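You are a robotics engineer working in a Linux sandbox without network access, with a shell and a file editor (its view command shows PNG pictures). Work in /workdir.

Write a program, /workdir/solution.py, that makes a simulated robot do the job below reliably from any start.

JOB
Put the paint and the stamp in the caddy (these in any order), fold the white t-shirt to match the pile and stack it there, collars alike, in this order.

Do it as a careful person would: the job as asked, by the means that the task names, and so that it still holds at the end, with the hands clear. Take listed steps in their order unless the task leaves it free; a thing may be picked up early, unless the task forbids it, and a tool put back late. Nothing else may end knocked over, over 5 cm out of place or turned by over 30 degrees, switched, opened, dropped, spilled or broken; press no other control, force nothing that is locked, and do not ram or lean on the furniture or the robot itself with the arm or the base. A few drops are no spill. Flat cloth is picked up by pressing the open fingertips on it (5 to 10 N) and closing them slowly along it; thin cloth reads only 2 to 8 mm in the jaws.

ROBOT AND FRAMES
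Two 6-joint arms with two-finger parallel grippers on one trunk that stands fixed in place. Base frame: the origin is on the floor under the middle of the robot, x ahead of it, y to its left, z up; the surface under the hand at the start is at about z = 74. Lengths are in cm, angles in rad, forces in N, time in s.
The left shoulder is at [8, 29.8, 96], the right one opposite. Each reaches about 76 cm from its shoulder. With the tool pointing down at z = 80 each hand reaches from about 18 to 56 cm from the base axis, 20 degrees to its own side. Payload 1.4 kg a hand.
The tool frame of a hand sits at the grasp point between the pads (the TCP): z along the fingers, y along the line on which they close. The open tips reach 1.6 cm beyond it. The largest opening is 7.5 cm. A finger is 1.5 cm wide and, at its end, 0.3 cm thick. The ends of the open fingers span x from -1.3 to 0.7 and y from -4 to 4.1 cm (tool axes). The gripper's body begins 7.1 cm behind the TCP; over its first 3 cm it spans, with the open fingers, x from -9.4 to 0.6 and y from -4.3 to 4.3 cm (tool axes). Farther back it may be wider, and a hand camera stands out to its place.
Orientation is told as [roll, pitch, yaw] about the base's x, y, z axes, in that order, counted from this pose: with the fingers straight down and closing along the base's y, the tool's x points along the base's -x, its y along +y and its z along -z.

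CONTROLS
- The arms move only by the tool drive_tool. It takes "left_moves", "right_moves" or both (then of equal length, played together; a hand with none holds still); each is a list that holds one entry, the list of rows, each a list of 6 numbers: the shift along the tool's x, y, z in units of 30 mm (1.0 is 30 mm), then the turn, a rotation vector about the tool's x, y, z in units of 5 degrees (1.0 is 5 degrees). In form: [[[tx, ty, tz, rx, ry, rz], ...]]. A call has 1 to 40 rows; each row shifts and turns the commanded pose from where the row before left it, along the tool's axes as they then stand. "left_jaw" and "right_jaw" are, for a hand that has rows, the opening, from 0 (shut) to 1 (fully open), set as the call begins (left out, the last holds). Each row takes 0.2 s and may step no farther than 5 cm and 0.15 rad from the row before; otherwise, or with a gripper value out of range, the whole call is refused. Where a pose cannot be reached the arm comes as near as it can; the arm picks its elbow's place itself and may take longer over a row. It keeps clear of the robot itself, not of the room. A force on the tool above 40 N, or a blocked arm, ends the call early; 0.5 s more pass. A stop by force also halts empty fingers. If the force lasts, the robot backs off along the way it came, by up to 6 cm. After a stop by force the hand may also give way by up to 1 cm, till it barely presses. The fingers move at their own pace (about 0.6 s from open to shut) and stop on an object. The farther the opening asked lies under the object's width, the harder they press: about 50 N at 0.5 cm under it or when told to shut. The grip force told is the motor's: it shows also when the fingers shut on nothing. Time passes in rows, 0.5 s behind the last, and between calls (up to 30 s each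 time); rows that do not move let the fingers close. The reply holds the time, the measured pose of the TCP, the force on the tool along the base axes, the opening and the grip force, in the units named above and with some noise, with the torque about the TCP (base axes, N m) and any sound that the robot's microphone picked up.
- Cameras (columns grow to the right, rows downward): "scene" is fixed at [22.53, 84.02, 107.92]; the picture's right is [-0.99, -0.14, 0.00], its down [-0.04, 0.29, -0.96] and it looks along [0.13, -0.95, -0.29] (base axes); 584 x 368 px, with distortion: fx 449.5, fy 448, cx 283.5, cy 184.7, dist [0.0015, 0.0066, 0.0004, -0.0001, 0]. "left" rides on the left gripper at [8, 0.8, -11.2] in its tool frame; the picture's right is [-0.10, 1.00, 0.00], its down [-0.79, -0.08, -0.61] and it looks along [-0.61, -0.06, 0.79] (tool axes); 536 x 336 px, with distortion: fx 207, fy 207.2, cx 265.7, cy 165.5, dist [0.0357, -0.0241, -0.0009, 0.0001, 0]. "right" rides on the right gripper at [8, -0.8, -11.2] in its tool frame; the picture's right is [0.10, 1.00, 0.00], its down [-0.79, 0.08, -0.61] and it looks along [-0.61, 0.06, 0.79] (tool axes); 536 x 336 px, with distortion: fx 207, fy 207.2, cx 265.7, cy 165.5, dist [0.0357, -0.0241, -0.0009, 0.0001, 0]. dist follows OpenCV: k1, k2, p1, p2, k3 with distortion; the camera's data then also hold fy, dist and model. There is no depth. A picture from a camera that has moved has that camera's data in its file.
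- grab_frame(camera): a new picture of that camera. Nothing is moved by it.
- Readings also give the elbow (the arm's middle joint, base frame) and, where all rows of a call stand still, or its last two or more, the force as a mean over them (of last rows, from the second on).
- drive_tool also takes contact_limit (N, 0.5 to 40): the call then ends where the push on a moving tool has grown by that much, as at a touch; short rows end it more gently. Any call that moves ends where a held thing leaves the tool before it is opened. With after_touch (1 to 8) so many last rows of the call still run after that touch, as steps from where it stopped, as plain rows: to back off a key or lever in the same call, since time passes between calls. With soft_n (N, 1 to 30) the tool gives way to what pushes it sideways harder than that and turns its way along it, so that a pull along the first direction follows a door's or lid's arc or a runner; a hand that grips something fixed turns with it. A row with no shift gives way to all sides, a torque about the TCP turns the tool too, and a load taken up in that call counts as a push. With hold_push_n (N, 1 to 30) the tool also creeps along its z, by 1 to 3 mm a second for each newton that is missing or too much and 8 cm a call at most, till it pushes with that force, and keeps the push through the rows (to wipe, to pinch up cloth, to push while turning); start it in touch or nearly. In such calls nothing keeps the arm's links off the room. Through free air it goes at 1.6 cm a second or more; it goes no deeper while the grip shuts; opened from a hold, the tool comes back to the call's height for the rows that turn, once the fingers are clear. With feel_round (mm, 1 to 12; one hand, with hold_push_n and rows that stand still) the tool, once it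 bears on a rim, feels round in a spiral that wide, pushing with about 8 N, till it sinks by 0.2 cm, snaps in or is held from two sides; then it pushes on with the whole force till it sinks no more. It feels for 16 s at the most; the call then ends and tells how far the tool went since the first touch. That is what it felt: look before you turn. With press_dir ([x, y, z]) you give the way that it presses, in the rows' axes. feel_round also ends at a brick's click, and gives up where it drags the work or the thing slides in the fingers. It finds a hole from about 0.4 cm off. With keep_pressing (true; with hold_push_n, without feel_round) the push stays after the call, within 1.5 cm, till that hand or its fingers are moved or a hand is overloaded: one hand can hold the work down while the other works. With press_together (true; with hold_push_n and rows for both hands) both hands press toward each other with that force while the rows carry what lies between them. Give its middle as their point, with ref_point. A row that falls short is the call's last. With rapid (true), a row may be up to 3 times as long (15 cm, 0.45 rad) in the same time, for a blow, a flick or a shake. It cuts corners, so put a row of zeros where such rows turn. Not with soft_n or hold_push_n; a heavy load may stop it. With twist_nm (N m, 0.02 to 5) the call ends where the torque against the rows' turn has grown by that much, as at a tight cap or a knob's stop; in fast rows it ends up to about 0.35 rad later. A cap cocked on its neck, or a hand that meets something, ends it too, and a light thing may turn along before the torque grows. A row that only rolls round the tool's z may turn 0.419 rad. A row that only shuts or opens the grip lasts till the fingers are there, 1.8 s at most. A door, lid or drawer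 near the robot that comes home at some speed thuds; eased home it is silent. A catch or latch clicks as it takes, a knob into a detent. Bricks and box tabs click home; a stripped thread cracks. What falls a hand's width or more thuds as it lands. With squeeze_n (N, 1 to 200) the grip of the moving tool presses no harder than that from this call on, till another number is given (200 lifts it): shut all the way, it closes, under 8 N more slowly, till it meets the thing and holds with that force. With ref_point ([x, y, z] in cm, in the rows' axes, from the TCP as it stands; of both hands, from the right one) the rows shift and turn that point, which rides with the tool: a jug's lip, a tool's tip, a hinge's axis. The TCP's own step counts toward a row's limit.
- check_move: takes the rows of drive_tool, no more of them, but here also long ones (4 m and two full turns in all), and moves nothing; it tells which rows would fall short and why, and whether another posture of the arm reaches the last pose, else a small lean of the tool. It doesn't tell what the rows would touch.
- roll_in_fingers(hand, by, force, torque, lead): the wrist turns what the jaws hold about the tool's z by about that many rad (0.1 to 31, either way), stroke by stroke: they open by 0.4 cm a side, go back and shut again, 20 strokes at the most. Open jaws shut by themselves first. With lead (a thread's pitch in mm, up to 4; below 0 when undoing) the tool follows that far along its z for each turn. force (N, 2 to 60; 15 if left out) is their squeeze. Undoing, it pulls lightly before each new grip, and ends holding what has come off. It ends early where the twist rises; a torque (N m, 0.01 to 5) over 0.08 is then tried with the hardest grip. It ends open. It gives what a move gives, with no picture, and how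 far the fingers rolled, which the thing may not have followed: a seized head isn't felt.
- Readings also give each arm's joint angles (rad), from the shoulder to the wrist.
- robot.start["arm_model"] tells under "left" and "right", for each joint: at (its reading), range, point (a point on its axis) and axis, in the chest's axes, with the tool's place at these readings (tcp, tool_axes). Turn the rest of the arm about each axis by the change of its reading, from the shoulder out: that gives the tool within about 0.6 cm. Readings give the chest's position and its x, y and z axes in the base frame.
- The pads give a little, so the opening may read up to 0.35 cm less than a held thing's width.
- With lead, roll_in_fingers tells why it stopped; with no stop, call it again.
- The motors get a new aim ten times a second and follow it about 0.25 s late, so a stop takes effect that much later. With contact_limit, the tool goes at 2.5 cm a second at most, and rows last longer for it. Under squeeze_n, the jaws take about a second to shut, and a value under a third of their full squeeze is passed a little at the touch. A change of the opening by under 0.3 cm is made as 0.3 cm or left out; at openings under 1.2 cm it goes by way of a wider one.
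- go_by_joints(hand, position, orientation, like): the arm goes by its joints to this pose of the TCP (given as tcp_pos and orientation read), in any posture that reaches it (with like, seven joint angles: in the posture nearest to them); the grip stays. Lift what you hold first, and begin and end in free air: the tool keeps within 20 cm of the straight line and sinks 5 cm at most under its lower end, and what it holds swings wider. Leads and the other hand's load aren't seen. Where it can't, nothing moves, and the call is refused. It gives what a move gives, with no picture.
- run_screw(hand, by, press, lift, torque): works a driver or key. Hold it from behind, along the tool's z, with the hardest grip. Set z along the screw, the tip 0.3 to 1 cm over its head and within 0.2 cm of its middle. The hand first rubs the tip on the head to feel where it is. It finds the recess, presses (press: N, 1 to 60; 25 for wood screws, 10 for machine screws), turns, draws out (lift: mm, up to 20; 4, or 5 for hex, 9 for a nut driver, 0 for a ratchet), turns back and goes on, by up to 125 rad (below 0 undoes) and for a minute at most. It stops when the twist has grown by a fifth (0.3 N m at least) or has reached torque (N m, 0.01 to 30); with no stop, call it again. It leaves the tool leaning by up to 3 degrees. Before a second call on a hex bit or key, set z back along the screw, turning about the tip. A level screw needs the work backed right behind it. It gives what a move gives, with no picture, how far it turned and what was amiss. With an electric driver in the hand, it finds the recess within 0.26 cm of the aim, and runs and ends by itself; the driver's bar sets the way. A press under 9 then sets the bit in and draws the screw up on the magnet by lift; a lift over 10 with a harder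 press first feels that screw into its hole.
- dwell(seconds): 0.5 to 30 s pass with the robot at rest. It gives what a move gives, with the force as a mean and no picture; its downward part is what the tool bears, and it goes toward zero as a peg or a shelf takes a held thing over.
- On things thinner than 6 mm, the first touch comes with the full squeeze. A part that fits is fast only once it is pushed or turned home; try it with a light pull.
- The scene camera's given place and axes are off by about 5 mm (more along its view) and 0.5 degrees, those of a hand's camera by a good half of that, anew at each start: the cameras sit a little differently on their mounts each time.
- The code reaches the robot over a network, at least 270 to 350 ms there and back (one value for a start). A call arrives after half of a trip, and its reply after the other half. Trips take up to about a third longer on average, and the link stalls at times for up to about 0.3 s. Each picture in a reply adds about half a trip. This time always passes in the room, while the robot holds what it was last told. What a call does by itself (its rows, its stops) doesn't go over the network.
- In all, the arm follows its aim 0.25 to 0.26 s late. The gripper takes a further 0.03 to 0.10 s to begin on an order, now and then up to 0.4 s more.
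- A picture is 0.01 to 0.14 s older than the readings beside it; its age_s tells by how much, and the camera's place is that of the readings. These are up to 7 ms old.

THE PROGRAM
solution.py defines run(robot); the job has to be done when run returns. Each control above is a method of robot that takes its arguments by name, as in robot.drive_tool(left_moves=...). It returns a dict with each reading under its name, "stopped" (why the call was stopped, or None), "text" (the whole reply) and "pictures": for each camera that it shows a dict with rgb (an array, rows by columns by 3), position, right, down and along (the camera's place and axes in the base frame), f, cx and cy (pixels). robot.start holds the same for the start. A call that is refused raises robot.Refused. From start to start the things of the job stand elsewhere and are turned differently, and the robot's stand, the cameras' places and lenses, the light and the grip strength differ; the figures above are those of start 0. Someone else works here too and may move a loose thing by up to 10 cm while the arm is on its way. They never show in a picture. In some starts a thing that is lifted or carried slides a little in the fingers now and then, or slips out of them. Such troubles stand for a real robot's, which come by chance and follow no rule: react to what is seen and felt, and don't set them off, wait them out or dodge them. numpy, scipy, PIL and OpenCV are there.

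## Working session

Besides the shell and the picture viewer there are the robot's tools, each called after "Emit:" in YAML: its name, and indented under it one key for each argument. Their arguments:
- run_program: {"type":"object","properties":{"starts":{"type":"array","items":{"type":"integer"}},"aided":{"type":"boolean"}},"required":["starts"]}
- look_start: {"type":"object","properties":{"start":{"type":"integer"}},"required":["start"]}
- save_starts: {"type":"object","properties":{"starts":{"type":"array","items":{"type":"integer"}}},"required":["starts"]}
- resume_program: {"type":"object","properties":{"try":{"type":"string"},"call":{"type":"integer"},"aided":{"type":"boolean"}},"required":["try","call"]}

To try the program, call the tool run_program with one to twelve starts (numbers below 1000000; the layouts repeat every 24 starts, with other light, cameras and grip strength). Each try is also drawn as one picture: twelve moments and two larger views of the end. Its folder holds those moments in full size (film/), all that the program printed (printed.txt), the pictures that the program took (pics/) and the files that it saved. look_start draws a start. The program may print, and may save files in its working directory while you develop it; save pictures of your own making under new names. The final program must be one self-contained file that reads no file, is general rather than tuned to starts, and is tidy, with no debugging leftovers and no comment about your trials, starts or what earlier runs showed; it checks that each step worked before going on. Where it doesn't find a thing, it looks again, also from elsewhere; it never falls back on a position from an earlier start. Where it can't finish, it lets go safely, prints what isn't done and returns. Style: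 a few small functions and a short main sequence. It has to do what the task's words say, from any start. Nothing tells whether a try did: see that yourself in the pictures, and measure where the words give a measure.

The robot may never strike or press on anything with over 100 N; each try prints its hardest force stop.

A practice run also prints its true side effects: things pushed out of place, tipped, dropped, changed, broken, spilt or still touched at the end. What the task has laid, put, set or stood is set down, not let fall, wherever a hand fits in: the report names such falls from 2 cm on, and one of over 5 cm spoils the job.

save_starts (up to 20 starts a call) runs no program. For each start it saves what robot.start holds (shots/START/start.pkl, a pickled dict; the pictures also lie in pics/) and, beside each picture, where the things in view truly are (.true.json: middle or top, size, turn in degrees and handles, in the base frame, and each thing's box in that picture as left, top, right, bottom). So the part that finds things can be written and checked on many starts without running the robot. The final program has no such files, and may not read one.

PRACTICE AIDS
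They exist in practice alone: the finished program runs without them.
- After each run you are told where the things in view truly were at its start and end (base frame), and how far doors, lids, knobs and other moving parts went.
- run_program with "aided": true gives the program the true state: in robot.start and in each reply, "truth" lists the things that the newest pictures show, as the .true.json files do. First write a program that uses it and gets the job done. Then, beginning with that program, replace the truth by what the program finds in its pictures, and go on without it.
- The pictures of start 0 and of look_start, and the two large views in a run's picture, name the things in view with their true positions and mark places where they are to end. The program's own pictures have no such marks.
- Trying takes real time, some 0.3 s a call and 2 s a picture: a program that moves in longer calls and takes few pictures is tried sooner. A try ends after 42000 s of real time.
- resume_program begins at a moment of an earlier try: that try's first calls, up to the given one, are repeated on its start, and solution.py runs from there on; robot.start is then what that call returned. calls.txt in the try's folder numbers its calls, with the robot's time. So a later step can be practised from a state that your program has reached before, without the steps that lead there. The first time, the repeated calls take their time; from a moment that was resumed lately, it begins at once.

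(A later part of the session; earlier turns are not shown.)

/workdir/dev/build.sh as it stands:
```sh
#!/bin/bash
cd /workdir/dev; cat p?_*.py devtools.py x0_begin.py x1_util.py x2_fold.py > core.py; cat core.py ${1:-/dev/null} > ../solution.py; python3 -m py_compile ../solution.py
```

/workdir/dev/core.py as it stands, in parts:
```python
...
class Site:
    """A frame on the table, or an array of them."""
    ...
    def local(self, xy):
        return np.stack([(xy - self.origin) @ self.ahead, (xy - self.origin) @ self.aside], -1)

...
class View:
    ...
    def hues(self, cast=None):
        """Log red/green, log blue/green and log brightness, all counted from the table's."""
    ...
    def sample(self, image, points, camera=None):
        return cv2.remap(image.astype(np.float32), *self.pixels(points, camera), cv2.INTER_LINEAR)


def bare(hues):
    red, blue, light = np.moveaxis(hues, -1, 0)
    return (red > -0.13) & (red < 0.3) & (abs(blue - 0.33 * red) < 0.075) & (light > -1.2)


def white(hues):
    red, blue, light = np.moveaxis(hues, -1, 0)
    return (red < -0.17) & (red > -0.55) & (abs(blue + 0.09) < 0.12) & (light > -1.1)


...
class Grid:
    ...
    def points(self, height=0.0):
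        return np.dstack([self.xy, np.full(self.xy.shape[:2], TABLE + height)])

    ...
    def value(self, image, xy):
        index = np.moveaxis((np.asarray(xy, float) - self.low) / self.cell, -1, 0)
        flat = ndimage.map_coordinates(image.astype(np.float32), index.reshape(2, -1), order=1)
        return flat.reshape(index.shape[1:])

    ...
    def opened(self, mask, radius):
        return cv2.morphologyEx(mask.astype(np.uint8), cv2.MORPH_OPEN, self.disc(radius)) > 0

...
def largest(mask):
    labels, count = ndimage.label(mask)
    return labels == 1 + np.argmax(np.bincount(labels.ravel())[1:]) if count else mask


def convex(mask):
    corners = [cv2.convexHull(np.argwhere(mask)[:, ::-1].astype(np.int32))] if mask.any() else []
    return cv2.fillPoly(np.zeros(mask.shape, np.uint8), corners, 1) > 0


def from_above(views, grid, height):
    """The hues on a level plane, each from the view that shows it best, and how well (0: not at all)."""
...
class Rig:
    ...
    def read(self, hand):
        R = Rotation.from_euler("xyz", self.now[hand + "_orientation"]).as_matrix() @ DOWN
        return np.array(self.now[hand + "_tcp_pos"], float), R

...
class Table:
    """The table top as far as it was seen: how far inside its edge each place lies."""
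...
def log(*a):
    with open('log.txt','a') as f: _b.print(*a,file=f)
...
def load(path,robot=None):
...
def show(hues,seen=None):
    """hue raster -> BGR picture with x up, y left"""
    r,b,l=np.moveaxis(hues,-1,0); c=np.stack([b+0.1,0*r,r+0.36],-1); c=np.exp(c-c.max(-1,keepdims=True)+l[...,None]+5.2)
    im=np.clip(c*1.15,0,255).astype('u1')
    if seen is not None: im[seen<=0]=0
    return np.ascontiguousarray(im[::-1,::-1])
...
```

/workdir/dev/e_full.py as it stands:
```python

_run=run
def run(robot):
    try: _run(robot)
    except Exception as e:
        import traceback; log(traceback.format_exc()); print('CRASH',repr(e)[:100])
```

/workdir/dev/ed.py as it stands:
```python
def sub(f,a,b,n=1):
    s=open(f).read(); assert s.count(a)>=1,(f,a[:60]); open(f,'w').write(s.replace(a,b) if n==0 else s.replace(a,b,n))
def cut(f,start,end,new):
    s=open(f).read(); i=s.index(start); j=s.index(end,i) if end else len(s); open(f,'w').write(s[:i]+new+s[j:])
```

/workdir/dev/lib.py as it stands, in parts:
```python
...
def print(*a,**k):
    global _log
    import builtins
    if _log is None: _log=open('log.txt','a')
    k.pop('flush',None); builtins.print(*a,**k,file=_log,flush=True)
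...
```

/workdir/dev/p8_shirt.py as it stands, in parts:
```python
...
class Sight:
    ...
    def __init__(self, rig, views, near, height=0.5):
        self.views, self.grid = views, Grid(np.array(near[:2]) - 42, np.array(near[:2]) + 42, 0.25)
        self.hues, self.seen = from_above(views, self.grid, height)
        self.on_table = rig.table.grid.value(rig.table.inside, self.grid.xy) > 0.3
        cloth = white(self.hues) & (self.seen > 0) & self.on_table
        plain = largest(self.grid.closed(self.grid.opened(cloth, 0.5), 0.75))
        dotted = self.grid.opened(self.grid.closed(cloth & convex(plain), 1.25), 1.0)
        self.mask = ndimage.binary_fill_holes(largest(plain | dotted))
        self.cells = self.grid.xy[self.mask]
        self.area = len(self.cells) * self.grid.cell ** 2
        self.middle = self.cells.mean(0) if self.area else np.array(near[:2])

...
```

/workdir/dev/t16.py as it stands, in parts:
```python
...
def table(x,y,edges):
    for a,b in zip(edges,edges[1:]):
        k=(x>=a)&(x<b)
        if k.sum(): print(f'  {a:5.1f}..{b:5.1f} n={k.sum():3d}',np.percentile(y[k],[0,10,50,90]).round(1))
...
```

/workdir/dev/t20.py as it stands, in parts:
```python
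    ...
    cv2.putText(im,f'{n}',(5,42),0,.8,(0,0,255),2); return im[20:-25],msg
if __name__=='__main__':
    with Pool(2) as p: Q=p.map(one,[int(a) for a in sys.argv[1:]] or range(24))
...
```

View /workdir/dev/v.png

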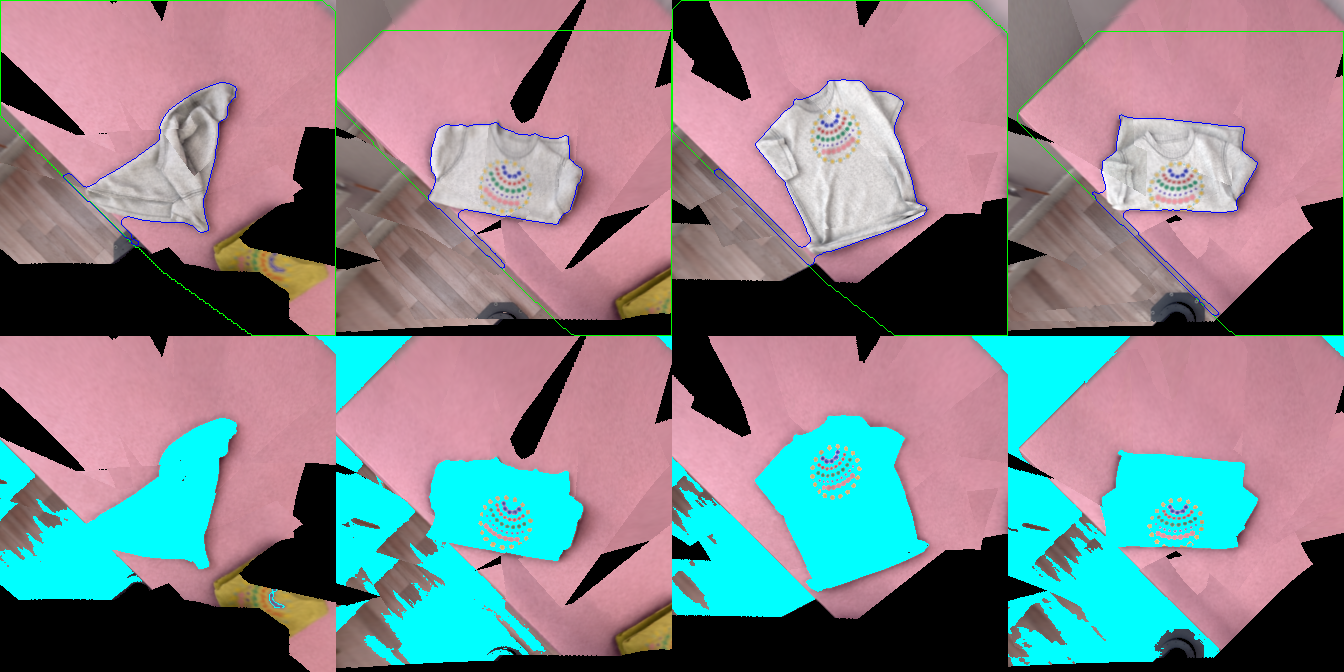

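```bash
cd /workdir/dev; cat p5_things.py; ls ../runs/037_start103/v | head -40 | tr '\n' ' '; ls ../runs/037_start103/*.pkl | head -30 | tr '\n' ' '
```

```text
# ---------------------------------------------------------------- finding the rigid things

def rounded_box(half_length, half_width, corner, height):
    arcs = np.arange(0.1, 6.3, np.pi / 12)
    outline = np.sign(way(arcs).T) * [half_length - corner, half_width - corner] + corner * way(arcs).T
    return np.column_stack([outline, np.full(len(arcs), height)])


def turned_shape(*rings):
    return np.vstack([rounded_box(radius, radius, radius, height) for radius, height in rings])


class Kind:
    """What a thing looks like: its colour, the hull of its coloured parts, its half width and height."""

    def __init__(self, name, colour, hull, radius, height, loose=False):
        self.name, self.colour, self.hull = name, colour, hull
        self.radius, self.height, self.loose = radius, height, loose


PAINT = Kind("paint", scarlet, turned_shape((1.5, 0), (1.5, 4.0), (1.5, 5.2), (1.1, 5.8)), 1.5, 9.4, loose=True)
STAMP = Kind("stamp", wooden, turned_shape((1.9, 0), (1.9, 1.3), (1.4, 5), (0.8, 6.1)), 1.9, 6.2, loose=True)
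CADDY = Kind("caddy", teal, np.vstack([rounded_box(6.3, 4.05, 1, 0), rounded_box(6.5, 4.25, 1, 3.5)]), 4.25, 3.5)
PILE = Kind("pile", yellow, np.array([(a, side * b, height) for side in (1, -1) for height in (0.6, 3.6)
                                      for a, b in ((-10.5, 7.5), (-9.3, 8.5), (7.8, 8.5), (10.8, 4.8))]), 9.5, 4.2)
STACK = Kind("pile", lambda hues: yellow(hues) | white(hues), np.vstack([PILE.hull, rounded_box(10.8, 9.5, 2, 5.8)]), 9.5, 8.0)


class Thing:
    """A rigid thing where it was seen: the middle of its footprint and the heading of its long side."""

    def __init__(self, kind, place, lying=False):
        self.kind, self.xy, self.yaw, self.lying = kind, np.array(place[:2]), place[2], lying
        self.site = Site(self.xy, self.yaw)
        self.misfit = np.inf

    def hull(self):
        points = self.kind.hull
        if self.lying:
            points = (points - 3.1 * UP) @ turn([0, -np.pi / 2, 0]) + self.kind.radius * UP
        return points @ turn(-UP * self.yaw) + at(self.xy, 0)

    def near(self, goal, distance, angle):
        return np.linalg.norm(self.xy - goal.xy) < distance and abs(wrap(self.yaw - goal.yaw)) < angle

    def posts(self):
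        """Upright cylinders (x, y, radius, height) that stand for it as an obstacle."""
        kind = self.kind
        if not kind.loose:
            length, width = np.abs(kind.hull[:, :2]).max(0) - 2
            posts = [(a, b, 2.1, kind.height) for a in np.linspace(-length, length, 5) for b in (-width, 0, width)]
        elif self.lying:
            posts = [(a, 0, kind.radius if a < 2 else 0.8, 2 * kind.radius) for a in (-1.4, 1.4, kind.height - 3.9)]
        else:
            posts = [(0, 0, kind.radius, kind.height)]
        return np.array([(*self.site(a, b), r, h) for a, b, r, h in posts])


def coloured(view, kind):
    """The pixels that may show a kind: the print on the pile and the stamp's red rubber don't count."""
    hues = view.hues()
    mask = kind.colour(hues) * view.clear
    if kind.loose:
        mask = mask * (cv2.blur(1.0 * yellow(hues), (25, 25)) < 0.2)
    if kind is PAINT:
        labels = cv2.connectedComponents(mask)[1]
        rims = cv2.dilate(labels.astype(np.uint16), np.ones((9, 9))) * (labels == 0)
        wood, rim = (np.bincount(rims.ravel(), w.ravel(), labels.max() + 1) for w in (wooden(hues), rims > 0))
        mask = mask * (wood < 0.25 * rim + 1)[labels]
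    return mask


def likely_place(views, kind, table):
    """Where most views show the colour of a kind, with little of it round about."""
    grid, height, votes, count = table.grid, min(0.6 * kind.height, 4.5), 0.0, 0.3
    for view in views:
        eye = view.camera()[0]
        behind = eye[:2] + (grid.xy - eye[:2]) * (eye[2] - TABLE) / (eye[2] - TABLE - height)
        on_table = grid.value(table.inside, behind) > 0.5
        votes = votes + on_table * view.sample(coloured(view, kind), grid.points(height))
        count = count + on_table * view.sample(view.clear, grid.points(height))
    near, round_about = (cv2.GaussianBlur(votes / count, (0, 0), k * kind.radius / grid.cell) for k in (0.6, 2.5))
    score = near - round_about
    return grid.place(np.unravel_index(np.argmax(score), score.shape)) if score.max() > 0.08 else None


def tangents(view, kind, xy):
    """Directions in the picture and how far the thing near xy reaches along them, where its edge is in sight."""
    hues, mask = view.hues(), coloured(view, kind)
    reach = 4.5 if kind.loose else kind.radius
    near = np.column_stack(view.pixels(turned_shape((reach, 0), (reach, min(kind.height, 6))) + at(xy, 0)))
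    if np.abs(near).max() >= 999:
        return None
    region = cv2.fillConvexPoly(np.zeros_like(mask), cv2.convexHull(near.astype(np.int32)), 1) > 0
    labels = cv2.connectedComponents(mask)[1]
    within = np.bincount(labels[region], minlength=labels.max() + 1) * (np.arange(labels.max() + 1) > 0)
    keep = (within > max(6, 0.02 * within.max())) & (within > (0.5 if kind.loose else 0) * np.bincount(labels.ravel()))
    pixels = np.argwhere(keep[labels])[:, ::-1]
    if not len(pixels):
        return None
    hidden = (view.clear == 0) | (hues[..., 2] < -1.9) | (white(hues) & (kind is PILE))
    hidden = cv2.dilate(hidden.astype(np.uint8), np.ones((7, 7))) > 0
    corners = cv2.convexHull(pixels.astype(np.int32))[:, 0]
    directions = way(np.arange(24) * np.pi / 12).T
    ends = corners[np.argmax(corners @ directions.T, 0)]
    seen = ~hidden[ends[:, 1], ends[:, 0]]
    return (directions[seen], (ends * directions).sum(1)[seen] + 0.5) if seen.sum() >= 5 else None


def pile_print(views, xy):
    """The middle of the print on the pile's top shirt, which lies toward the end without the collar; or None."""
    grid = Grid(xy - 20, xy + 20, 0.25)
    hues, seen = from_above(views, grid, PILE.height)
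    spots = printed(grid, hues, largest(grid.closed(yellow(hues) & (seen > 0), 2)) & (seen > 0) & ~white(hues))
    return spots.mean(0) if len(spots) * grid.cell ** 2 > 4 else None


def find(views, kind, table, expected=None):
    """The place at which a kind's hull fits its outline in the views best; None if it isn't in sight."""
    xy = expected.xy if expected else likely_place(views, kind, table)
    sights = [(v, v.camera(), tangents(v, kind, xy)) for v in views] if xy is not None else []
    sights = [s for s in sights if s[2] is not None]
    if not sights:
        return None

    def misfit(place, lying):
        """The outline may be that of the upper part alone, as the caddy hides the foot of what stands in it."""
        hull, upper, gaps = Thing(kind, place, lying).hull(), kind.hull[:, 2] >= 3.5 * kind.loose, []
        for view, camera, (directions, ends) in sights:
            beyond = np.column_stack(view.pixels(hull, camera, float)) @ directions.T - ends
            whole, part = beyond.max(0), beyond[upper].max(0)
            gaps.append(np.where(abs(whole) < abs(part), whole, part) * min(np.linalg.norm(hull[0] - camera[0]), 30) / 207)
        return np.concatenate(gaps + [0.02 * (place[:2] - xy)])

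    starts = [(0.0, False)] + [(yaw, kind.loose) for yaw in np.arange(1, 9) * np.pi / 4]
    mark = pile_print(views, xy) if kind is PILE and not expected else None
    found = []
    for yaw, lying in [(expected.yaw, False)] if expected else starts:
        fit = least_squares(misfit, [*xy, yaw], args=(lying,), loss="soft_l1", f_scale=0.2, max_nfev=25, ftol=1e-3)
        thing = Thing(kind, fit.x, lying)
        thing.misfit = np.mean(np.minimum(np.abs(fit.fun), 1.5)) + 0.08 * lying
        if kind is PILE and not expected and (mark is None or thing.site.local(mark)[0] > -1):
            thing.misfit += 1
        found.append(thing)
    return min(found, key=lambda thing: thing.misfit)


class Table:
    """The table top as far as it was seen: how far inside its edge each place lies."""

    def __init__(self, views):
        self.grid = Grid((-15, -90), (90, 65), 0.5)
        hues, seen = from_above(views, self.grid, 0)
        top = convex(largest(self.grid.opened(bare(hues) & (seen > 0), 1.5)))
        self.inside = -self.grid.distance(np.pad(top[1:-1, 1:-1], 1))
003.pkl 005.pkl 007.pkl 009.pkl 011.pkl 013.pkl 015.pkl 017.pkl 020.pkl 022.pkl 024.pkl 026.pkl 028.pkl 030.pkl 032.pkl 034.pkl 036.pkl 038.pkl 040.pkl 043.pkl 045.pkl 047.pkl 054.pkl 056.pkl 058.pkl 060.pkl 062.pkl 064.pkl 066.pkl 068.pkl 073.pkl 080.pkl 082.pkl 084.pkl 086.pkl 088.pkl 094.pkl 101.pkl 103.pkl 105.pkl ../runs/037_start103/h523.pkl ../runs/037_start103/h721.pkl ../runs/037_start103/o132.pkl ../runs/037_start103/o175.pkl ../runs/037_start103/o198.pkl ../runs/037_start103/o224.pkl ../runs/037_start103/o250.pkl ../runs/037_start103/o276.pkl ../runs/037_start103/o302.pkl ../runs/037_start103/o328.pkl ../runs/037_start103/o354.pkl ../runs/037_start103/o380.pkl ../runs/037_start103/o406.pkl ../runs/037_start103/o428.pkl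 ../runs/037_start103/o459.pkl ../runs/037_start103/o484.pkl ../runs/037_start103/o505.pkl ../runs/037_start103/o531.pkl ../runs/037_start103/o556.pkl ../runs/037_start103/o600.pkl ../runs/037_start103/o677.pkl ../runs/037_start103/o701.pkl ../runs/037_start103/o733.pkl ../runs/037_start103/stowed.pkl 
```

```bash
cd /workdir/dev; cat p6_stow.py | sed -n 1,60p; cat > t47.py <<'E'
from core import *
import sys,glob
def tourviews(run):
    rig=load(f'/workdir/runs/{run}/stowed.pkl')[0]; V=[]
    for f in sorted(glob.glob(f'/workdir/runs/{run}/v/*.pkl'))[:19]:
        v=load(f); v.rig=rig; V.append(v)
    return rig,V
if __name__=='__main__':
    T=[]
    for run in sys.argv[1:]:
        rig,V=tourviews(run); tb=Table(V); g=tb.grid; hues,seen=from_above(V,g,0); im=cv2.resize(show(hues,seen),None,fx=2,fy=2)
        for m,c in((bare(hues)&(seen>0),(255,0,0)),(rig.table.inside>0,(0,0,255)),(tb.inside>0,(0,255,0))):
            m=cv2.resize(m[::-1,::-1].astype('u1'),None,fx=2,fy=2,interpolation=0)
            cs,_=cv2.findContours(m,cv2.RETR_LIST,cv2.CHAIN_APPROX_NONE); cv2.drawContours(im,cs,-1,c,1)
        cv2.putText(im,run,(3,14),0,.5,(255,255,255)); T.append(im)
    T+=[0*T[0]]*(-len(T)%2)
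    cv2.imwrite('v.png',np.vstack([np.hstack(T[i:i+2]) for i in range(0,len(T),2)]))
E
python3 t47.py 037_start103 037_start117 037_start98 036_start75 036_start77 036_start94
```

```text
# ---------------------------------------------------------------- the paint and the stamp

def look_at(rig, xy, twists=(-0.6, 0.6)):
    """Pictures of a place from above, taken by the nearer hand."""
    hand, views = nearer(xy), []
    for twist in twists:
        pose = vantage(rig, hand, xy, twist=twist)
        if pose is not None:
            rig.travel({hand: pose, other(hand): parked(other(hand))}, jaws={hand: 7.5})
            views.append(rig.look(hand))
    return views


def locate(rig, kind, near=None):
    """Look for a thing near a place, then all over the table, and note it as an obstacle."""
    for attempt in range(4):
        if near is None:
            thing = find(tour(rig), kind, rig.table)
        else:
            thing = find(look_at(rig, near, (-0.6, 0.6) if attempt % 2 == 0 else (-1.3, 0, 1.3)), kind, rig.table)
            if thing and thing.misfit < 0.6 and np.linalg.norm(thing.xy - near) < (5 if attempt < 2 else 15):
                return rig.note(thing)
        near = thing.xy if thing else None
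    raise Failed(f"the {kind.name} was not found")


def take_stock(rig):
    """Calibrate the arms and find what is on the table."""
    views = survey(rig)
    rig.table = Table(views)
    for kind in (CADDY, STAMP, PAINT, PILE):
        thing = find(views, kind, rig.table)
        if thing and thing.misfit < 0.6 and kind is not PILE:
            rig.note(thing)
        else:
            locate(rig, kind, thing and thing.xy)
    rig.heap = largest_white(rig, views)[::20]
    rig.shirt = rig.heap.mean(0)


def margin_in(caddy, thing):
    """How far a thing stays from the caddy's walls, on their inside."""
    posts = thing.posts()
    return ([6.0, 3.8] - np.abs(caddy.site.local(posts[:, :2])) - posts[:, 2:3]).min()


def berth(caddy, thing, stowed):
    """The thing as it is to end in the caddy: clear of the walls and of what is there, the low stamp at the near end."""
    def worth(goal):
        gaps = [np.linalg.norm(a[:2] - b[:2]) - a[2] - b[2] for a in goal.posts() for t in stowed for b in t.posts()]
        return min([margin_in(caddy, goal), 1.2] + [0.5 * gap for gap in gaps]) + 0.02 * (goal.xy - caddy.xy) @ end

    base = BASE[nearer(caddy.xy)][:2]
    end = caddy.site.ahead * np.sign(caddy.site.ahead @ (base - caddy.xy if thing.kind is STAMP else caddy.xy - base))
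    yaw = caddy.yaw + np.pi * (np.cos(caddy.yaw - thing.yaw) < 0)
    spots = [caddy.xy + a * way(yaw) + b * perp(way(yaw)) for a in np.arange(-3.6, 3.7, 0.3) for b in np.arange(-1.5, 1.6, 0.5)]
    return max((Thing(thing.kind, [*xy, yaw], thing.lying) for xy in spots), key=worth)
```

View /workdir/dev/v.png

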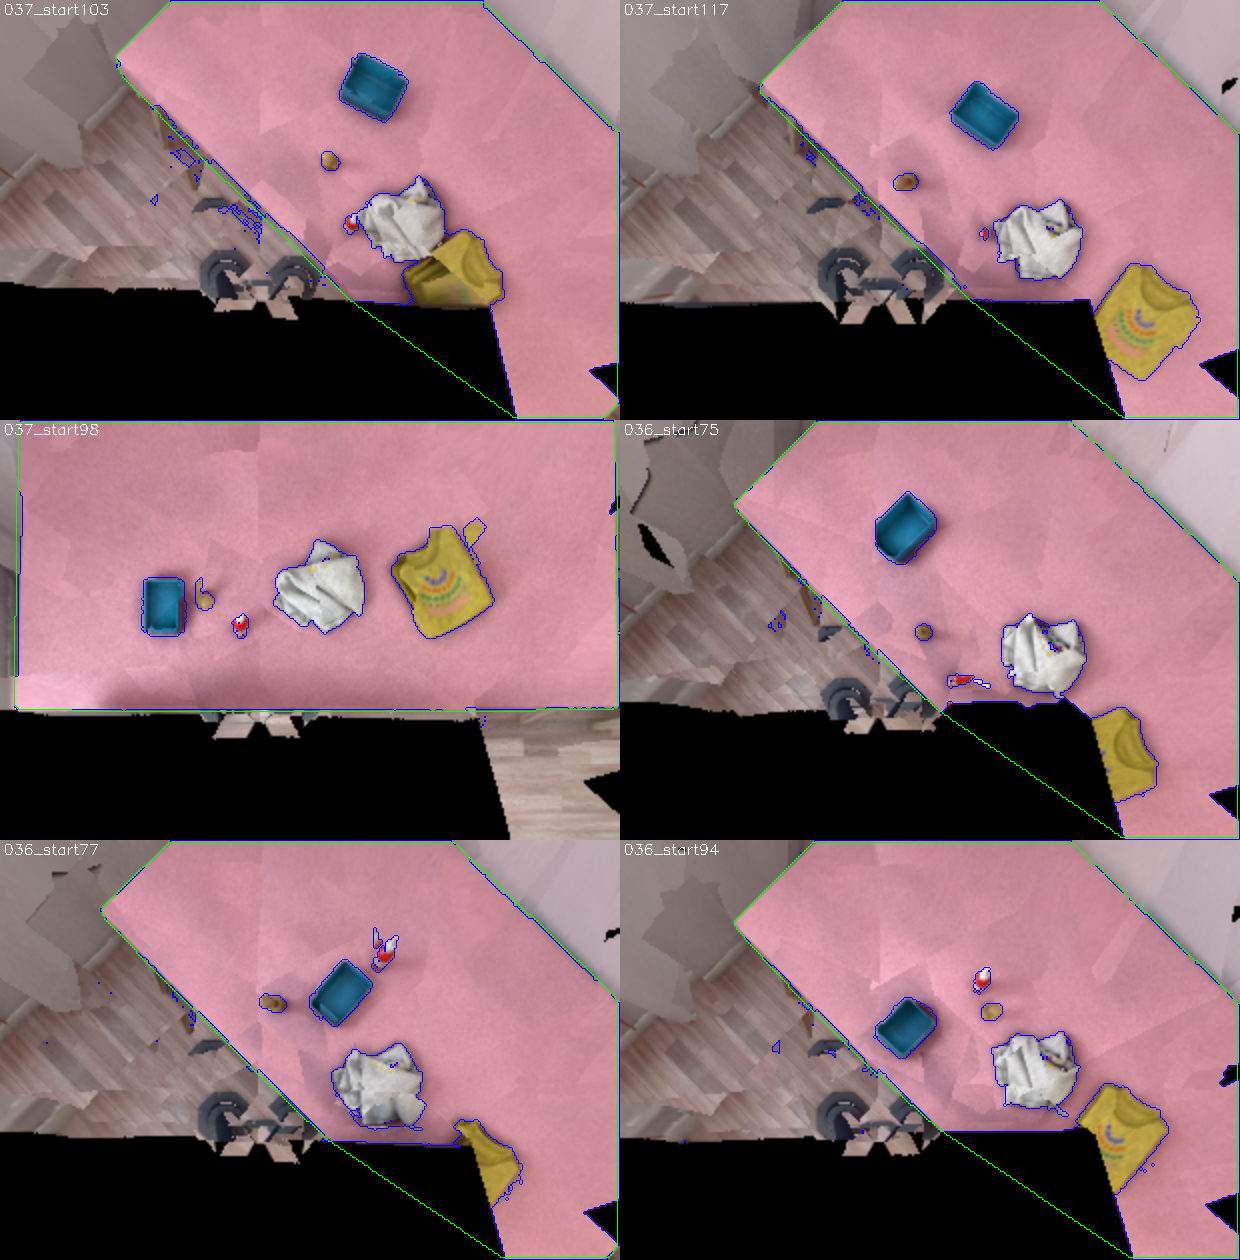

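```bash
cd /workdir/dev; python3 - <<'E'
from ed import *
sub('p5_things.py','''        hues, seen = from_above(views, self.grid, 0)
        top = convex(largest(self.grid.opened(bare(hues) & (seen > 0), 1.5)))
''','''        points = self.grid.points()
        for_it, seen = (sum(v.sample(v.clear * test(v.hues()), points) for v in views) for test in (bare, lambda hues: hues[..., 2] > -1.8))
        top = convex(largest(self.grid.opened(for_it > 0.7 * seen + 0.1, 2.5)))
''')
sub('p8_shirt.py','''        self.on_table = rig.table.grid.value(rig.table.inside, self.grid.xy) > 0.3
        cloth = white(self.hues) & (self.seen > 0) & self.on_table
''','''        inside = rig.table.grid.value(rig.table.inside, self.grid.xy)
        self.on_table = inside > 0.3
        cloth = white(self.hues) & (self.seen > 0) & self.on_table
        # The floor is as pale as the shirt, and a strip of it may show inside the table's edge.
        cloth &= (inside > 2) | self.grid.opened(cloth, 1.25)
''')
E
./build.sh e_full.py; python3 t47.py 037_start103 037_start117 037_start98 036_start75 036_start77 036_start94; cd ../runs;  sed -n 400,413p 037_start106/log.txt | cut -c1-250; sed -n 100,110p 037_start115/log.txt | cut -c1-250;  sed -n 122,139p 037_start115/log.txt | cut -c1-250; sed -n 170,183p 037_start115/log.txt | cut -c1-250
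```

```text
#438 t=950.0 w=8731 lve/open_out/find_shirt/see_shirt/travel | l [36.96 18.05 92.34] F[2.3, -0.9, -1.3] o7.47 g0.1 | r [ 26.01 -43.89  99.95] F[0.5, 0.4, -0.4] o7.47 g0.1
#440 t=951.7 w=8733 lve/open_out/find_shirt/see_shirt/travel | l [33.08 24.75 91.89] F[-0.9, -0.2, 0.6] o7.47 g0.0 | r [ 25.84 -43.71  99.95] F[0.1, -1.3, 0.8] o7.47 g0.1
LIE 0 area 310.8125 face True flaw inf cuffs False waist None
TRUTH o441 [[31.2, 16.8, 74.2], [36.7, 19.4, 74.1], [41.8, 16.1, 74.1], [29.6, 22.8, 74.7]] [41.4, 20.2, 77.3] 0.2 82.0 area 310.8125 {}
#442 t=956.7 w=8743 agonal/take_corner/pinch/press_on/travel | l [38.53 29.37 79.54] F[-0.3, -1.3, 2.0] o3.47 g0.1 | r [ 25.65 -43.72  99.94] F[1.0, -0.5, 1.0] o7.47 g0.1
#443 t=957.8 w=8758 diagonal/take_corner/pinch/press_on/move | l [38.54 29.47 77.88] F[-0.7, -0.4, 1.1] o3.47 g0.1
#444 t=959.5 w=8787 y_by_diagonal/take_corner/pinch/press_on | l [38.37 29.6  75.98] F[0.5, -1.0, 11.6] o3.5 g0.4
#445 t=961.3 w=8820 t/lay_by_diagonal/take_corner/pinch/grip | l [38.11 29.67 75.83] F[-0.9, -0.8, 8.6] o0.28 g57.2
#446 t=962.8 w=8844 t/lay_by_diagonal/take_corner/pinch/move | l [38.04 29.65 77.64] F[-0.2, 0.5, -1.7] o0.28 g57.1
#447 t=964.0 w=8860 pen_out/lay_by_diagonal/take_tail/travel | r [ 25.63 -43.72  99.94] F[0.8, -0.6, 1.5] o7.47 g0.0
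#448 t=970.3 w=8945 out/lay_by_diagonal/take_tail/sweep/move | l [ 36.87  -8.62 130.9 ] F[0.0, 0.9, -1.9] o0.25 g56.8
#449 t=974.4 w=8993 out/lay_by_diagonal/take_tail/sweep/move | l [49.64 23.9  97.14] F[2.4, 0.5, 1.9] o0.25 g57.2
#450 t=977.8 w=9039 pen_out/lay_by_diagonal/take_tail/travel | r [40.47 -3.01 89.22] F[-6.1, -4.8, -2.0] o7.47 g0.1
MISSED no cloth where it was expected
TRUTH o149 [[46.2, 0.0, 74.3], [50.6, 4.3, 74.2], [55.3, -1.3, 74.1], [42.9, 13.4, 74.2]] [53.7, 8.3, 74.2] 0.22 80.5 area 358.1875 {}
#150 t=301.3 w=431 agonal/take_corner/pinch/press_on/travel | l [58.06 -0.24 79.12] F[0.9, -0.8, 1.1] o3.5 g0.0 | r [ 25.66 -43.75  99.99] F[-0.2, -1.1, 0.5] o7.5 g0.1
#151 t=302.3 w=442 diagonal/take_corner/pinch/press_on/move | l [58.32 -0.21 77.67] F[-7.2, 3.3, 0.6] o3.5 g0.0
#152 t=304.2 w=469 y_by_diagonal/take_corner/pinch/press_on | l [58.14 -0.46 75.24] F[1.2, -0.7, 5.3] o3.5 g0.7
#153 t=306.4 w=506 t/lay_by_diagonal/take_corner/pinch/grip | l [58.35 -0.26 75.24] F[-2.3, 1.3, 4.3] o0.29 g49.8
#154 t=308.5 w=539 t/lay_by_diagonal/take_corner/pinch/move | l [58.03 -0.19 76.99] F[5.3, -2.9, -1.6] o0.27 g49.7
#155 t=309.7 w=560 pen_out/lay_by_diagonal/take_tail/travel | r [ 25.65 -43.77  99.99] F[0.3, -0.8, -0.6] o7.5 g0.1
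#156 t=315.3 w=645 out/lay_by_diagonal/take_tail/sweep/move | l [ 35.05   1.27 131.39] F[-0.5, -0.4, -2.4] o0.27 g50.2
#157 t=319.4 w=707 out/lay_by_diagonal/take_tail/sweep/move | l [48.1  33.45 97.19] F[-0.4, -1.1, 0.8] o0.26 g50.3
#158 t=323.5 w=777 pen_out/lay_by_diagonal/take_tail/travel | r [35.87  3.91 93.55] F[-1.4, -3.0, -0.6] o7.5 g0.0
MISSED no cloth where it was expected
#171 t=352.4 w=1092 agonal/take_corner/pinch/press_on/travel | l [35.8  31.08 79.66] F[0.6, 0.1, 1.4] o3.46 g0.1 | r [ 25.65 -43.76 100.03] F[1.6, -1.0, 1.1] o3.5 g0.1
#172 t=353.4 w=1109 diagonal/take_corner/pinch/press_on/move | l [35.39 30.92 77.82] F[2.1, 0.0, -0.1] o3.46 g0.0
#173 t=355.3 w=1147 y_by_diagonal/take_corner/pinch/press_on | l [35.37 30.78 75.93] F[0.5, 2.1, 9.8] o3.46 g0.0
#174 t=356.6 w=1177 t/lay_by_diagonal/take_corner/pinch/grip | l [35.37 30.76 75.96] F[-0.9, 1.2, 10.5] o0.66 g49.7
#175 t=358.1 w=1212 t/lay_by_diagonal/take_corner/pinch/move | l [34.82 30.72 77.82] F[-0.1, -0.1, -2.9] o0.62 g49.8
#176 t=359.7 w=1249 pen_out/lay_by_diagonal/take_tail/travel | r [ 25.66 -43.71 100.  ] F[0.0, 0.4, 1.0] o7.5 g0.0
#177 t=365.5 w=1365 out/lay_by_diagonal/take_tail/sweep/move | l [ 34.67   1.25 131.68] F[-0.3, 3.1, -6.1] o0.58 g50.2
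#178 t=369.5 w=1438 out/lay_by_diagonal/take_tail/sweep/move | l [47.78 33.04 96.57] F[-2.5, -0.1, -0.5] o0.54 g49.6
#179 t=373.8 w=1498 pen_out/lay_by_diagonal/take_tail/travel | r [35.75  3.63 93.08] F[-4.7, -5.8, -2.1] o7.5 g0.2
#181 t=376.2 w=1531 pen_out/lay_by_diagonal/take_tail/travel | r [43.23 19.55 87.97] F[4.2, 5.5, 1.6] o7.5 g0.1
LENGTH 24.146001884910426
#183 t=379.3 w=1577 diagonal/take_tail/pinch/press_on/travel | r [49.85 30.32 85.08] F[-2.6, -4.7, 1.3] o3.5 g0.0 right hand out of reach, approached as far as the arm can: row 7 (row 7: the arm is stretched; short by 2.0 cm and 0.105 rad)
#184 t=380.5 w=1595 diagonal/take_tail/pinch/press_on/travel | r [49.37 26.22 84.41] F[5.5, 6.7, -1.9] o3.5 g0.1
#185 t=382.2 w=1630 diagonal/take_tail/pinch/press_on/travel | r [50.77 29.8  86.57] F[-1.8, -1.7, 0.8] o3.5 g0.1 right hand out of reach, approached as far as the arm can: row 4 (row 4: the arm is stretched; short by 2.2 cm and 0.105 rad)
#186 t=383.5 w=1662 diagonal/take_tail/pinch/press_on/travel | r [49.59 25.74 84.51] F[5.6, 6.7, -1.6] o3.5 g0.1
#187 t=385.3 w=1703 diagonal/take_tail/pinch/press_on/travel | r [50.28 30.   86.18] F[-2.7, -3.8, 1.6] o3.5 g0.1 right hand out of reach, approached as far as the arm can: row 5 (row 5: the arm is stretched; short by 2.3 cm and 0.105 rad)
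#188 t=386.5 w=1726 diagonal/take_tail/pinch/press_on/travel | r [49.03 25.75 83.55] F[4.3, 7.0, -2.1] o3.5 g0.0
MISSED the right hand fell short
#222 t=462.5 w=2894 lve/open_out/lay_by_diagonal/let_go/move | l [ 47.94  33.19 105.27] F[-5.8, -0.8, -3.5] o3.54 g0.2
#223 t=464.6 w=2931 pen_out/lay_by_diagonal/take_tail/travel | l [ 26.04  43.7  100.05] F[4.0, 0.8, 2.1] o7.5 g0.1
#224 t=470.5 w=3043 out/lay_by_diagonal/take_tail/sweep/move | r [ 30.94  10.88 131.01] F[0.9, 3.0, 3.4] o0.72 g28.0
#225 t=474.6 w=3132 out/lay_by_diagonal/take_tail/sweep/move | r [61.7  -5.97 96.84] F[-8.9, -3.7, -3.1] o0.7 g27.2
#226 t=477.6 w=3193 pen_out/lay_by_diagonal/take_tail/travel | l [39.1   8.13 93.3 ] F[-2.9, 1.7, 0.5] o7.5 g0.1
#228 t=481.1 w=3262 pen_out/lay_by_diagonal/take_tail/travel | l [48.96  0.45 92.44] F[-5.7, 4.3, -1.8] o7.5 g0.1
LENGTH 29.325117822866712
#230 t=483.5 w=3312 diagonal/take_tail/pinch/press_on/travel | l [51.25 -0.51 90.28] F[-2.4, 2.1, -0.2] o3.5 g0.0 left hand out of reach, approached as far as the arm can: row 5 (row 5: the arm would meet the other arm; short by 0.9 cm and 0.122 rad)
#231 t=484.6 w=3334 diagonal/take_tail/pinch/press_on/travel | l [49.7   2.72 90.24] F[5.5, -2.7, 1.9] o3.5 g0.1
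#232 t=486.0 w=3361 diagonal/take_tail/pinch/press_on/travel | l [52.71  0.54 88.88] F[-3.8, 2.4, -0.4] o3.5 g0.1 left hand out of reach, approached as far as the arm can: row 3 (row 3: the arm would meet the other arm; short by 0.7 cm and 0.052 rad)
#233 t=487.1 w=3382 diagonal/take_tail/pinch/press_on/travel | l [51.47  4.06 89.15] F[5.5, -2.4, 1.5] o3.5 g0.1
#234 t=488.3 w=3407 diagonal/take_tail/pinch/press_on/travel | l [53.43  1.19 88.45] F[-7.4, 4.7, -1.1] o3.5 g0.0 left hand out of reach, approached as far as the arm can: row 2 (row 2: the arm would meet the other arm; short by 1.1 cm and 0.052 rad)
#235 t=489.4 w=3431 diagonal/take_tail/pinch/press_on/travel | l [52.17  4.43 88.28] F[4.0, -2.8, 0.1] o3.5 g0.1
MISSED the left hand fell short
```

View /workdir/dev/v.png

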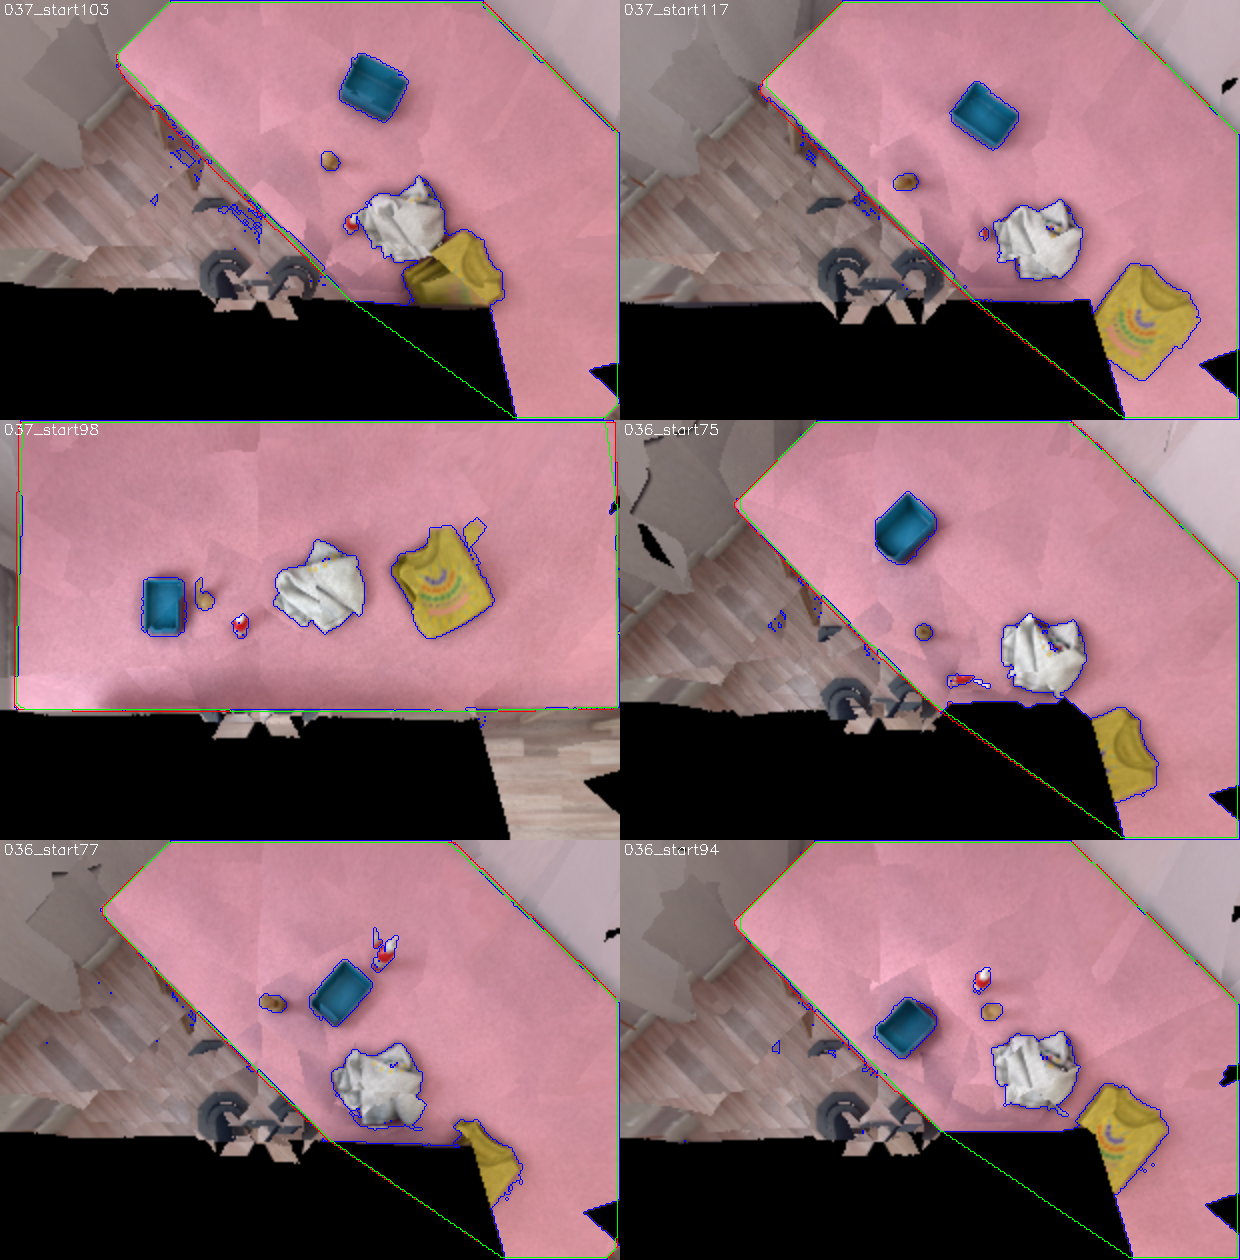

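```bash
cd /workdir/dev; cat > t48.py <<'E'
from core import *
import glob,sys,re
def nums(s): return np.array([float(x) for x in re.findall(r'-?\d+\.?\d*',s)])
for f in sorted(glob.glob('/workdir/runs/037*/log.txt')):
    L=open(f).read().split('\n')
    for i,l in enumerate(L):
        if l.startswith('PACKET ['):
            n=nums(l); pile=Site(n[-3:-1],n[-1]); j=max(k for k in range(i) if L[k].startswith('fold pinch')); h=max(k for k in range(j) if L[k].startswith('HALVED'))
            hn=nums(L[h]); cr=Site(hn[:2],hn[2]); out=[]
            for k in range(j,i):
                m=re.findall(r'\| ([lr]) \[([^\]]*)\] F\[([^\]]*)\] o([\d.]+)',L[k])
                if len(m)==2 and ('grip' in L[k] or 'sweep' in L[k]):
                    P=[nums(x[1]) for x in m]; fr=cr if not out else pile
                    out.append(' '.join(f'({fr.local(p[:2])[0]:.1f},{fr.local(p[:2])[1]:.1f},{p[2]-74:.1f})' for p in P)+f' d{np.linalg.norm(P[0]-P[1]):.1f} o{m[0][3]}/{m[1][3]}')
            print(f.split('/')[3][-4:],'dep',hn[3:7],'pr',hn[10],'|',out[0],'|',out[-2],'| edges',n[:4],'print',n[10:12])
E
python3 t48.py; grep -h LENGTH ../runs/037*/log.txt | awk '{printf "%.0f ",$2}'
```

```text
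t102 dep [22.37 21.18 21.16 19.68] pr -8.0 | (-18.7,7.1,2.0) (-2.4,8.1,2.2) d16.4 o0.66/0.33 | (7.9,-6.1,7.3) (-7.6,-6.4,8.1) d15.6 o0.42/0.33 | edges [-8.38 10.83 -9.59  9.98] print [-0.73  0.22]
t102 dep [21.24 21.98 21.12 22.41] pr -6.64 | (-17.0,7.0,1.9) (-1.6,8.7,2.0) d15.5 o0.66/0.33 | (7.3,-6.0,7.2) (-7.4,-6.5,7.8) d14.8 o0.36/0.33 | edges [ -8.81  11.31 -11.11   8.59] print [-1.2  -0.28]
t106 dep [20.94 21.3  20.67 20.22] pr -7.55 | (-17.5,7.1,1.7) (-2.2,8.3,2.4) d15.3 o0.68/0.37 | (7.5,-5.9,7.0) (-7.6,-6.6,8.0) d15.1 o0.43/0.34 | edges [ -9.37  10.54 -10.85   9.66] print [-2.16 -0.2 ]
t107 dep [21.53 20.84 19.37 20.41] pr -7.64 | (-17.4,7.1,1.7) (-2.1,8.6,2.0) d15.4 o0.53/0.3 | (7.8,-5.3,7.0) (-6.9,-7.2,7.7) d14.8 o0.49/0.26 | edges [-8.14 11.18 -9.6   9.33] print [-0.6   0.57]
t107 dep [21.04 21.37 21.32 19.52] pr -7.74 | (-18.0,7.1,1.8) (-1.9,8.5,2.0) d16.2 o0.66/0.36 | (7.9,-5.7,6.7) (-7.1,-7.0,7.4) d15.1 o0.43/0.33 | edges [ -8.16  11.13 -11.39   9.1 ] print [-1.07  0.18]
t110 dep [21.09 22.02 20.14 22.42] pr -6.95 | (-17.4,7.6,1.9) (-1.9,8.4,2.0) d15.5 o0.47/0.34 | (7.6,-5.6,6.9) (-7.8,-6.6,7.6) d15.4 o0.4/0.31 | edges [ -9.47   9.72 -11.12  10.14] print [-2.31  0.25]
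t110 dep [21.16 21.35 20.31 19.99] pr -7.6 | (-17.7,7.1,2.0) (-2.1,8.2,2.0) d15.6 o0.78/0.34 | (7.7,-6.0,7.0) (-7.6,-6.6,8.2) d15.4 o0.65/0.34 | edges [ -8.26  11.   -10.52   8.99] print [-0.95 -0.29]
t111 dep [20.88 21.77 19.89 21.11] pr -7.69 | (-17.5,7.3,2.1) (-1.9,8.0,2.4) d15.7 o0.48/0.32 | (7.6,-5.6,7.3) (-7.9,-6.7,7.9) d15.5 o0.41/0.3 | edges [-9.8  10.4  -9.98 10.  ] print [-2.36  0.4 ]
t114 dep [22.53 22.54 22.19 22.09] pr -6.58 | (-2.0,8.2,2.1) (-16.7,8.8,1.6) d14.8 o0.3/0.56 | (-8.2,-5.6,7.4) (8.2,-6.8,7.1) d16.4 o0.26/0.53 | edges [ -8.67  11.22 -11.38   8.91] print [-2.42  1.  ]
t114 dep [20.32 21.76 19.59 19.95] pr -8.14 | (-1.4,6.6,1.5) (-17.0,9.0,1.5) d15.7 o0.3/0.53 | (-8.0,-5.8,7.8) (8.4,-6.6,6.8) d16.4 o0.26/0.49 | edges [-11.65  10.54  -8.42   8.57] print [-3.36  0.8 ]
t115 dep [21.61 21.52 20.13 20.59] pr -7.61 | (-17.5,7.1,1.6) (-1.9,8.6,1.9) d15.7 o0.67/0.35 | (7.9,-5.8,7.2) (-7.8,-6.6,7.9) d15.7 o0.61/0.34 | edges [ -8.88  10.71 -11.02  10.28] print [-1.38  0.03]
t116 dep [21.27 21.27 21.4  19.83] pr -7.96 | (-18.0,7.2,1.8) (-2.1,8.5,2.0) d15.9 o0.43/0.36 | (8.1,-5.7,7.3) (-7.0,-7.2,8.2) d15.2 o0.4/0.33 | edges [ -8.55  10.76 -11.15   8.93] print [-0.55 -0.7 ]
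t116 dep [21.59 22.37 20.31 19.87] pr -8.42 | (-17.7,7.0,1.9) (-1.5,8.8,1.9) d16.3 o0.73/0.3 | (8.1,-5.5,7.2) (-7.1,-7.1,7.6) d15.3 o0.63/0.26 | edges [-8.59 11.24 -9.36  9.07] print [ 0.3  -0.12]
t117 dep [20.88 20.48 19.21 18.45] pr -7.36 | (-0.9,-7.2,1.8) (-15.9,-7.5,2.1) d14.9 o0.35/0.48 | (-8.4,6.8,7.3) (6.6,5.4,6.8) d15.1 o0.25/0.46 | edges [-9.94  9.61 -9.72  7.85] print [-2.13 -0.13]
t167 dep [20.97 21.59 20.89 21.38] pr -7.33 | (-17.8,7.3,1.9) (-2.1,8.4,2.1) d15.8 o0.43/0.35 | (8.1,-5.3,7.1) (-7.1,-6.8,7.6) d15.3 o0.39/0.35 | edges [-9.3  10.96 -9.83  9.48] print [-2.39  0.3 ]
rt98 dep [21.66 21.94 19.89 20.32] pr -8.55 | (-17.5,7.1,2.0) (-2.2,8.4,2.0) d15.3 o0.55/0.35 | (7.4,-5.7,7.2) (-7.3,-6.7,7.6) d14.7 o0.53/0.32 | edges [ -8.7   11.1  -11.58  10.29] print [ 0.09 -0.19]
39 53 28 39 43 48 39 48 49 42 47 41 36 44 46 45 45 39 42 46 42 38 43 43 48 40 46 32 44 45 40 40 50 31 46 39 46 40 47 40 42 43 46 47 49 34 40 42 48 24 33 29 39 42 37 30 42 38 40 49 45 48 35 48 39 44 46 42 41 47 53 47 44 51 41 41 45 47 40 46 
```

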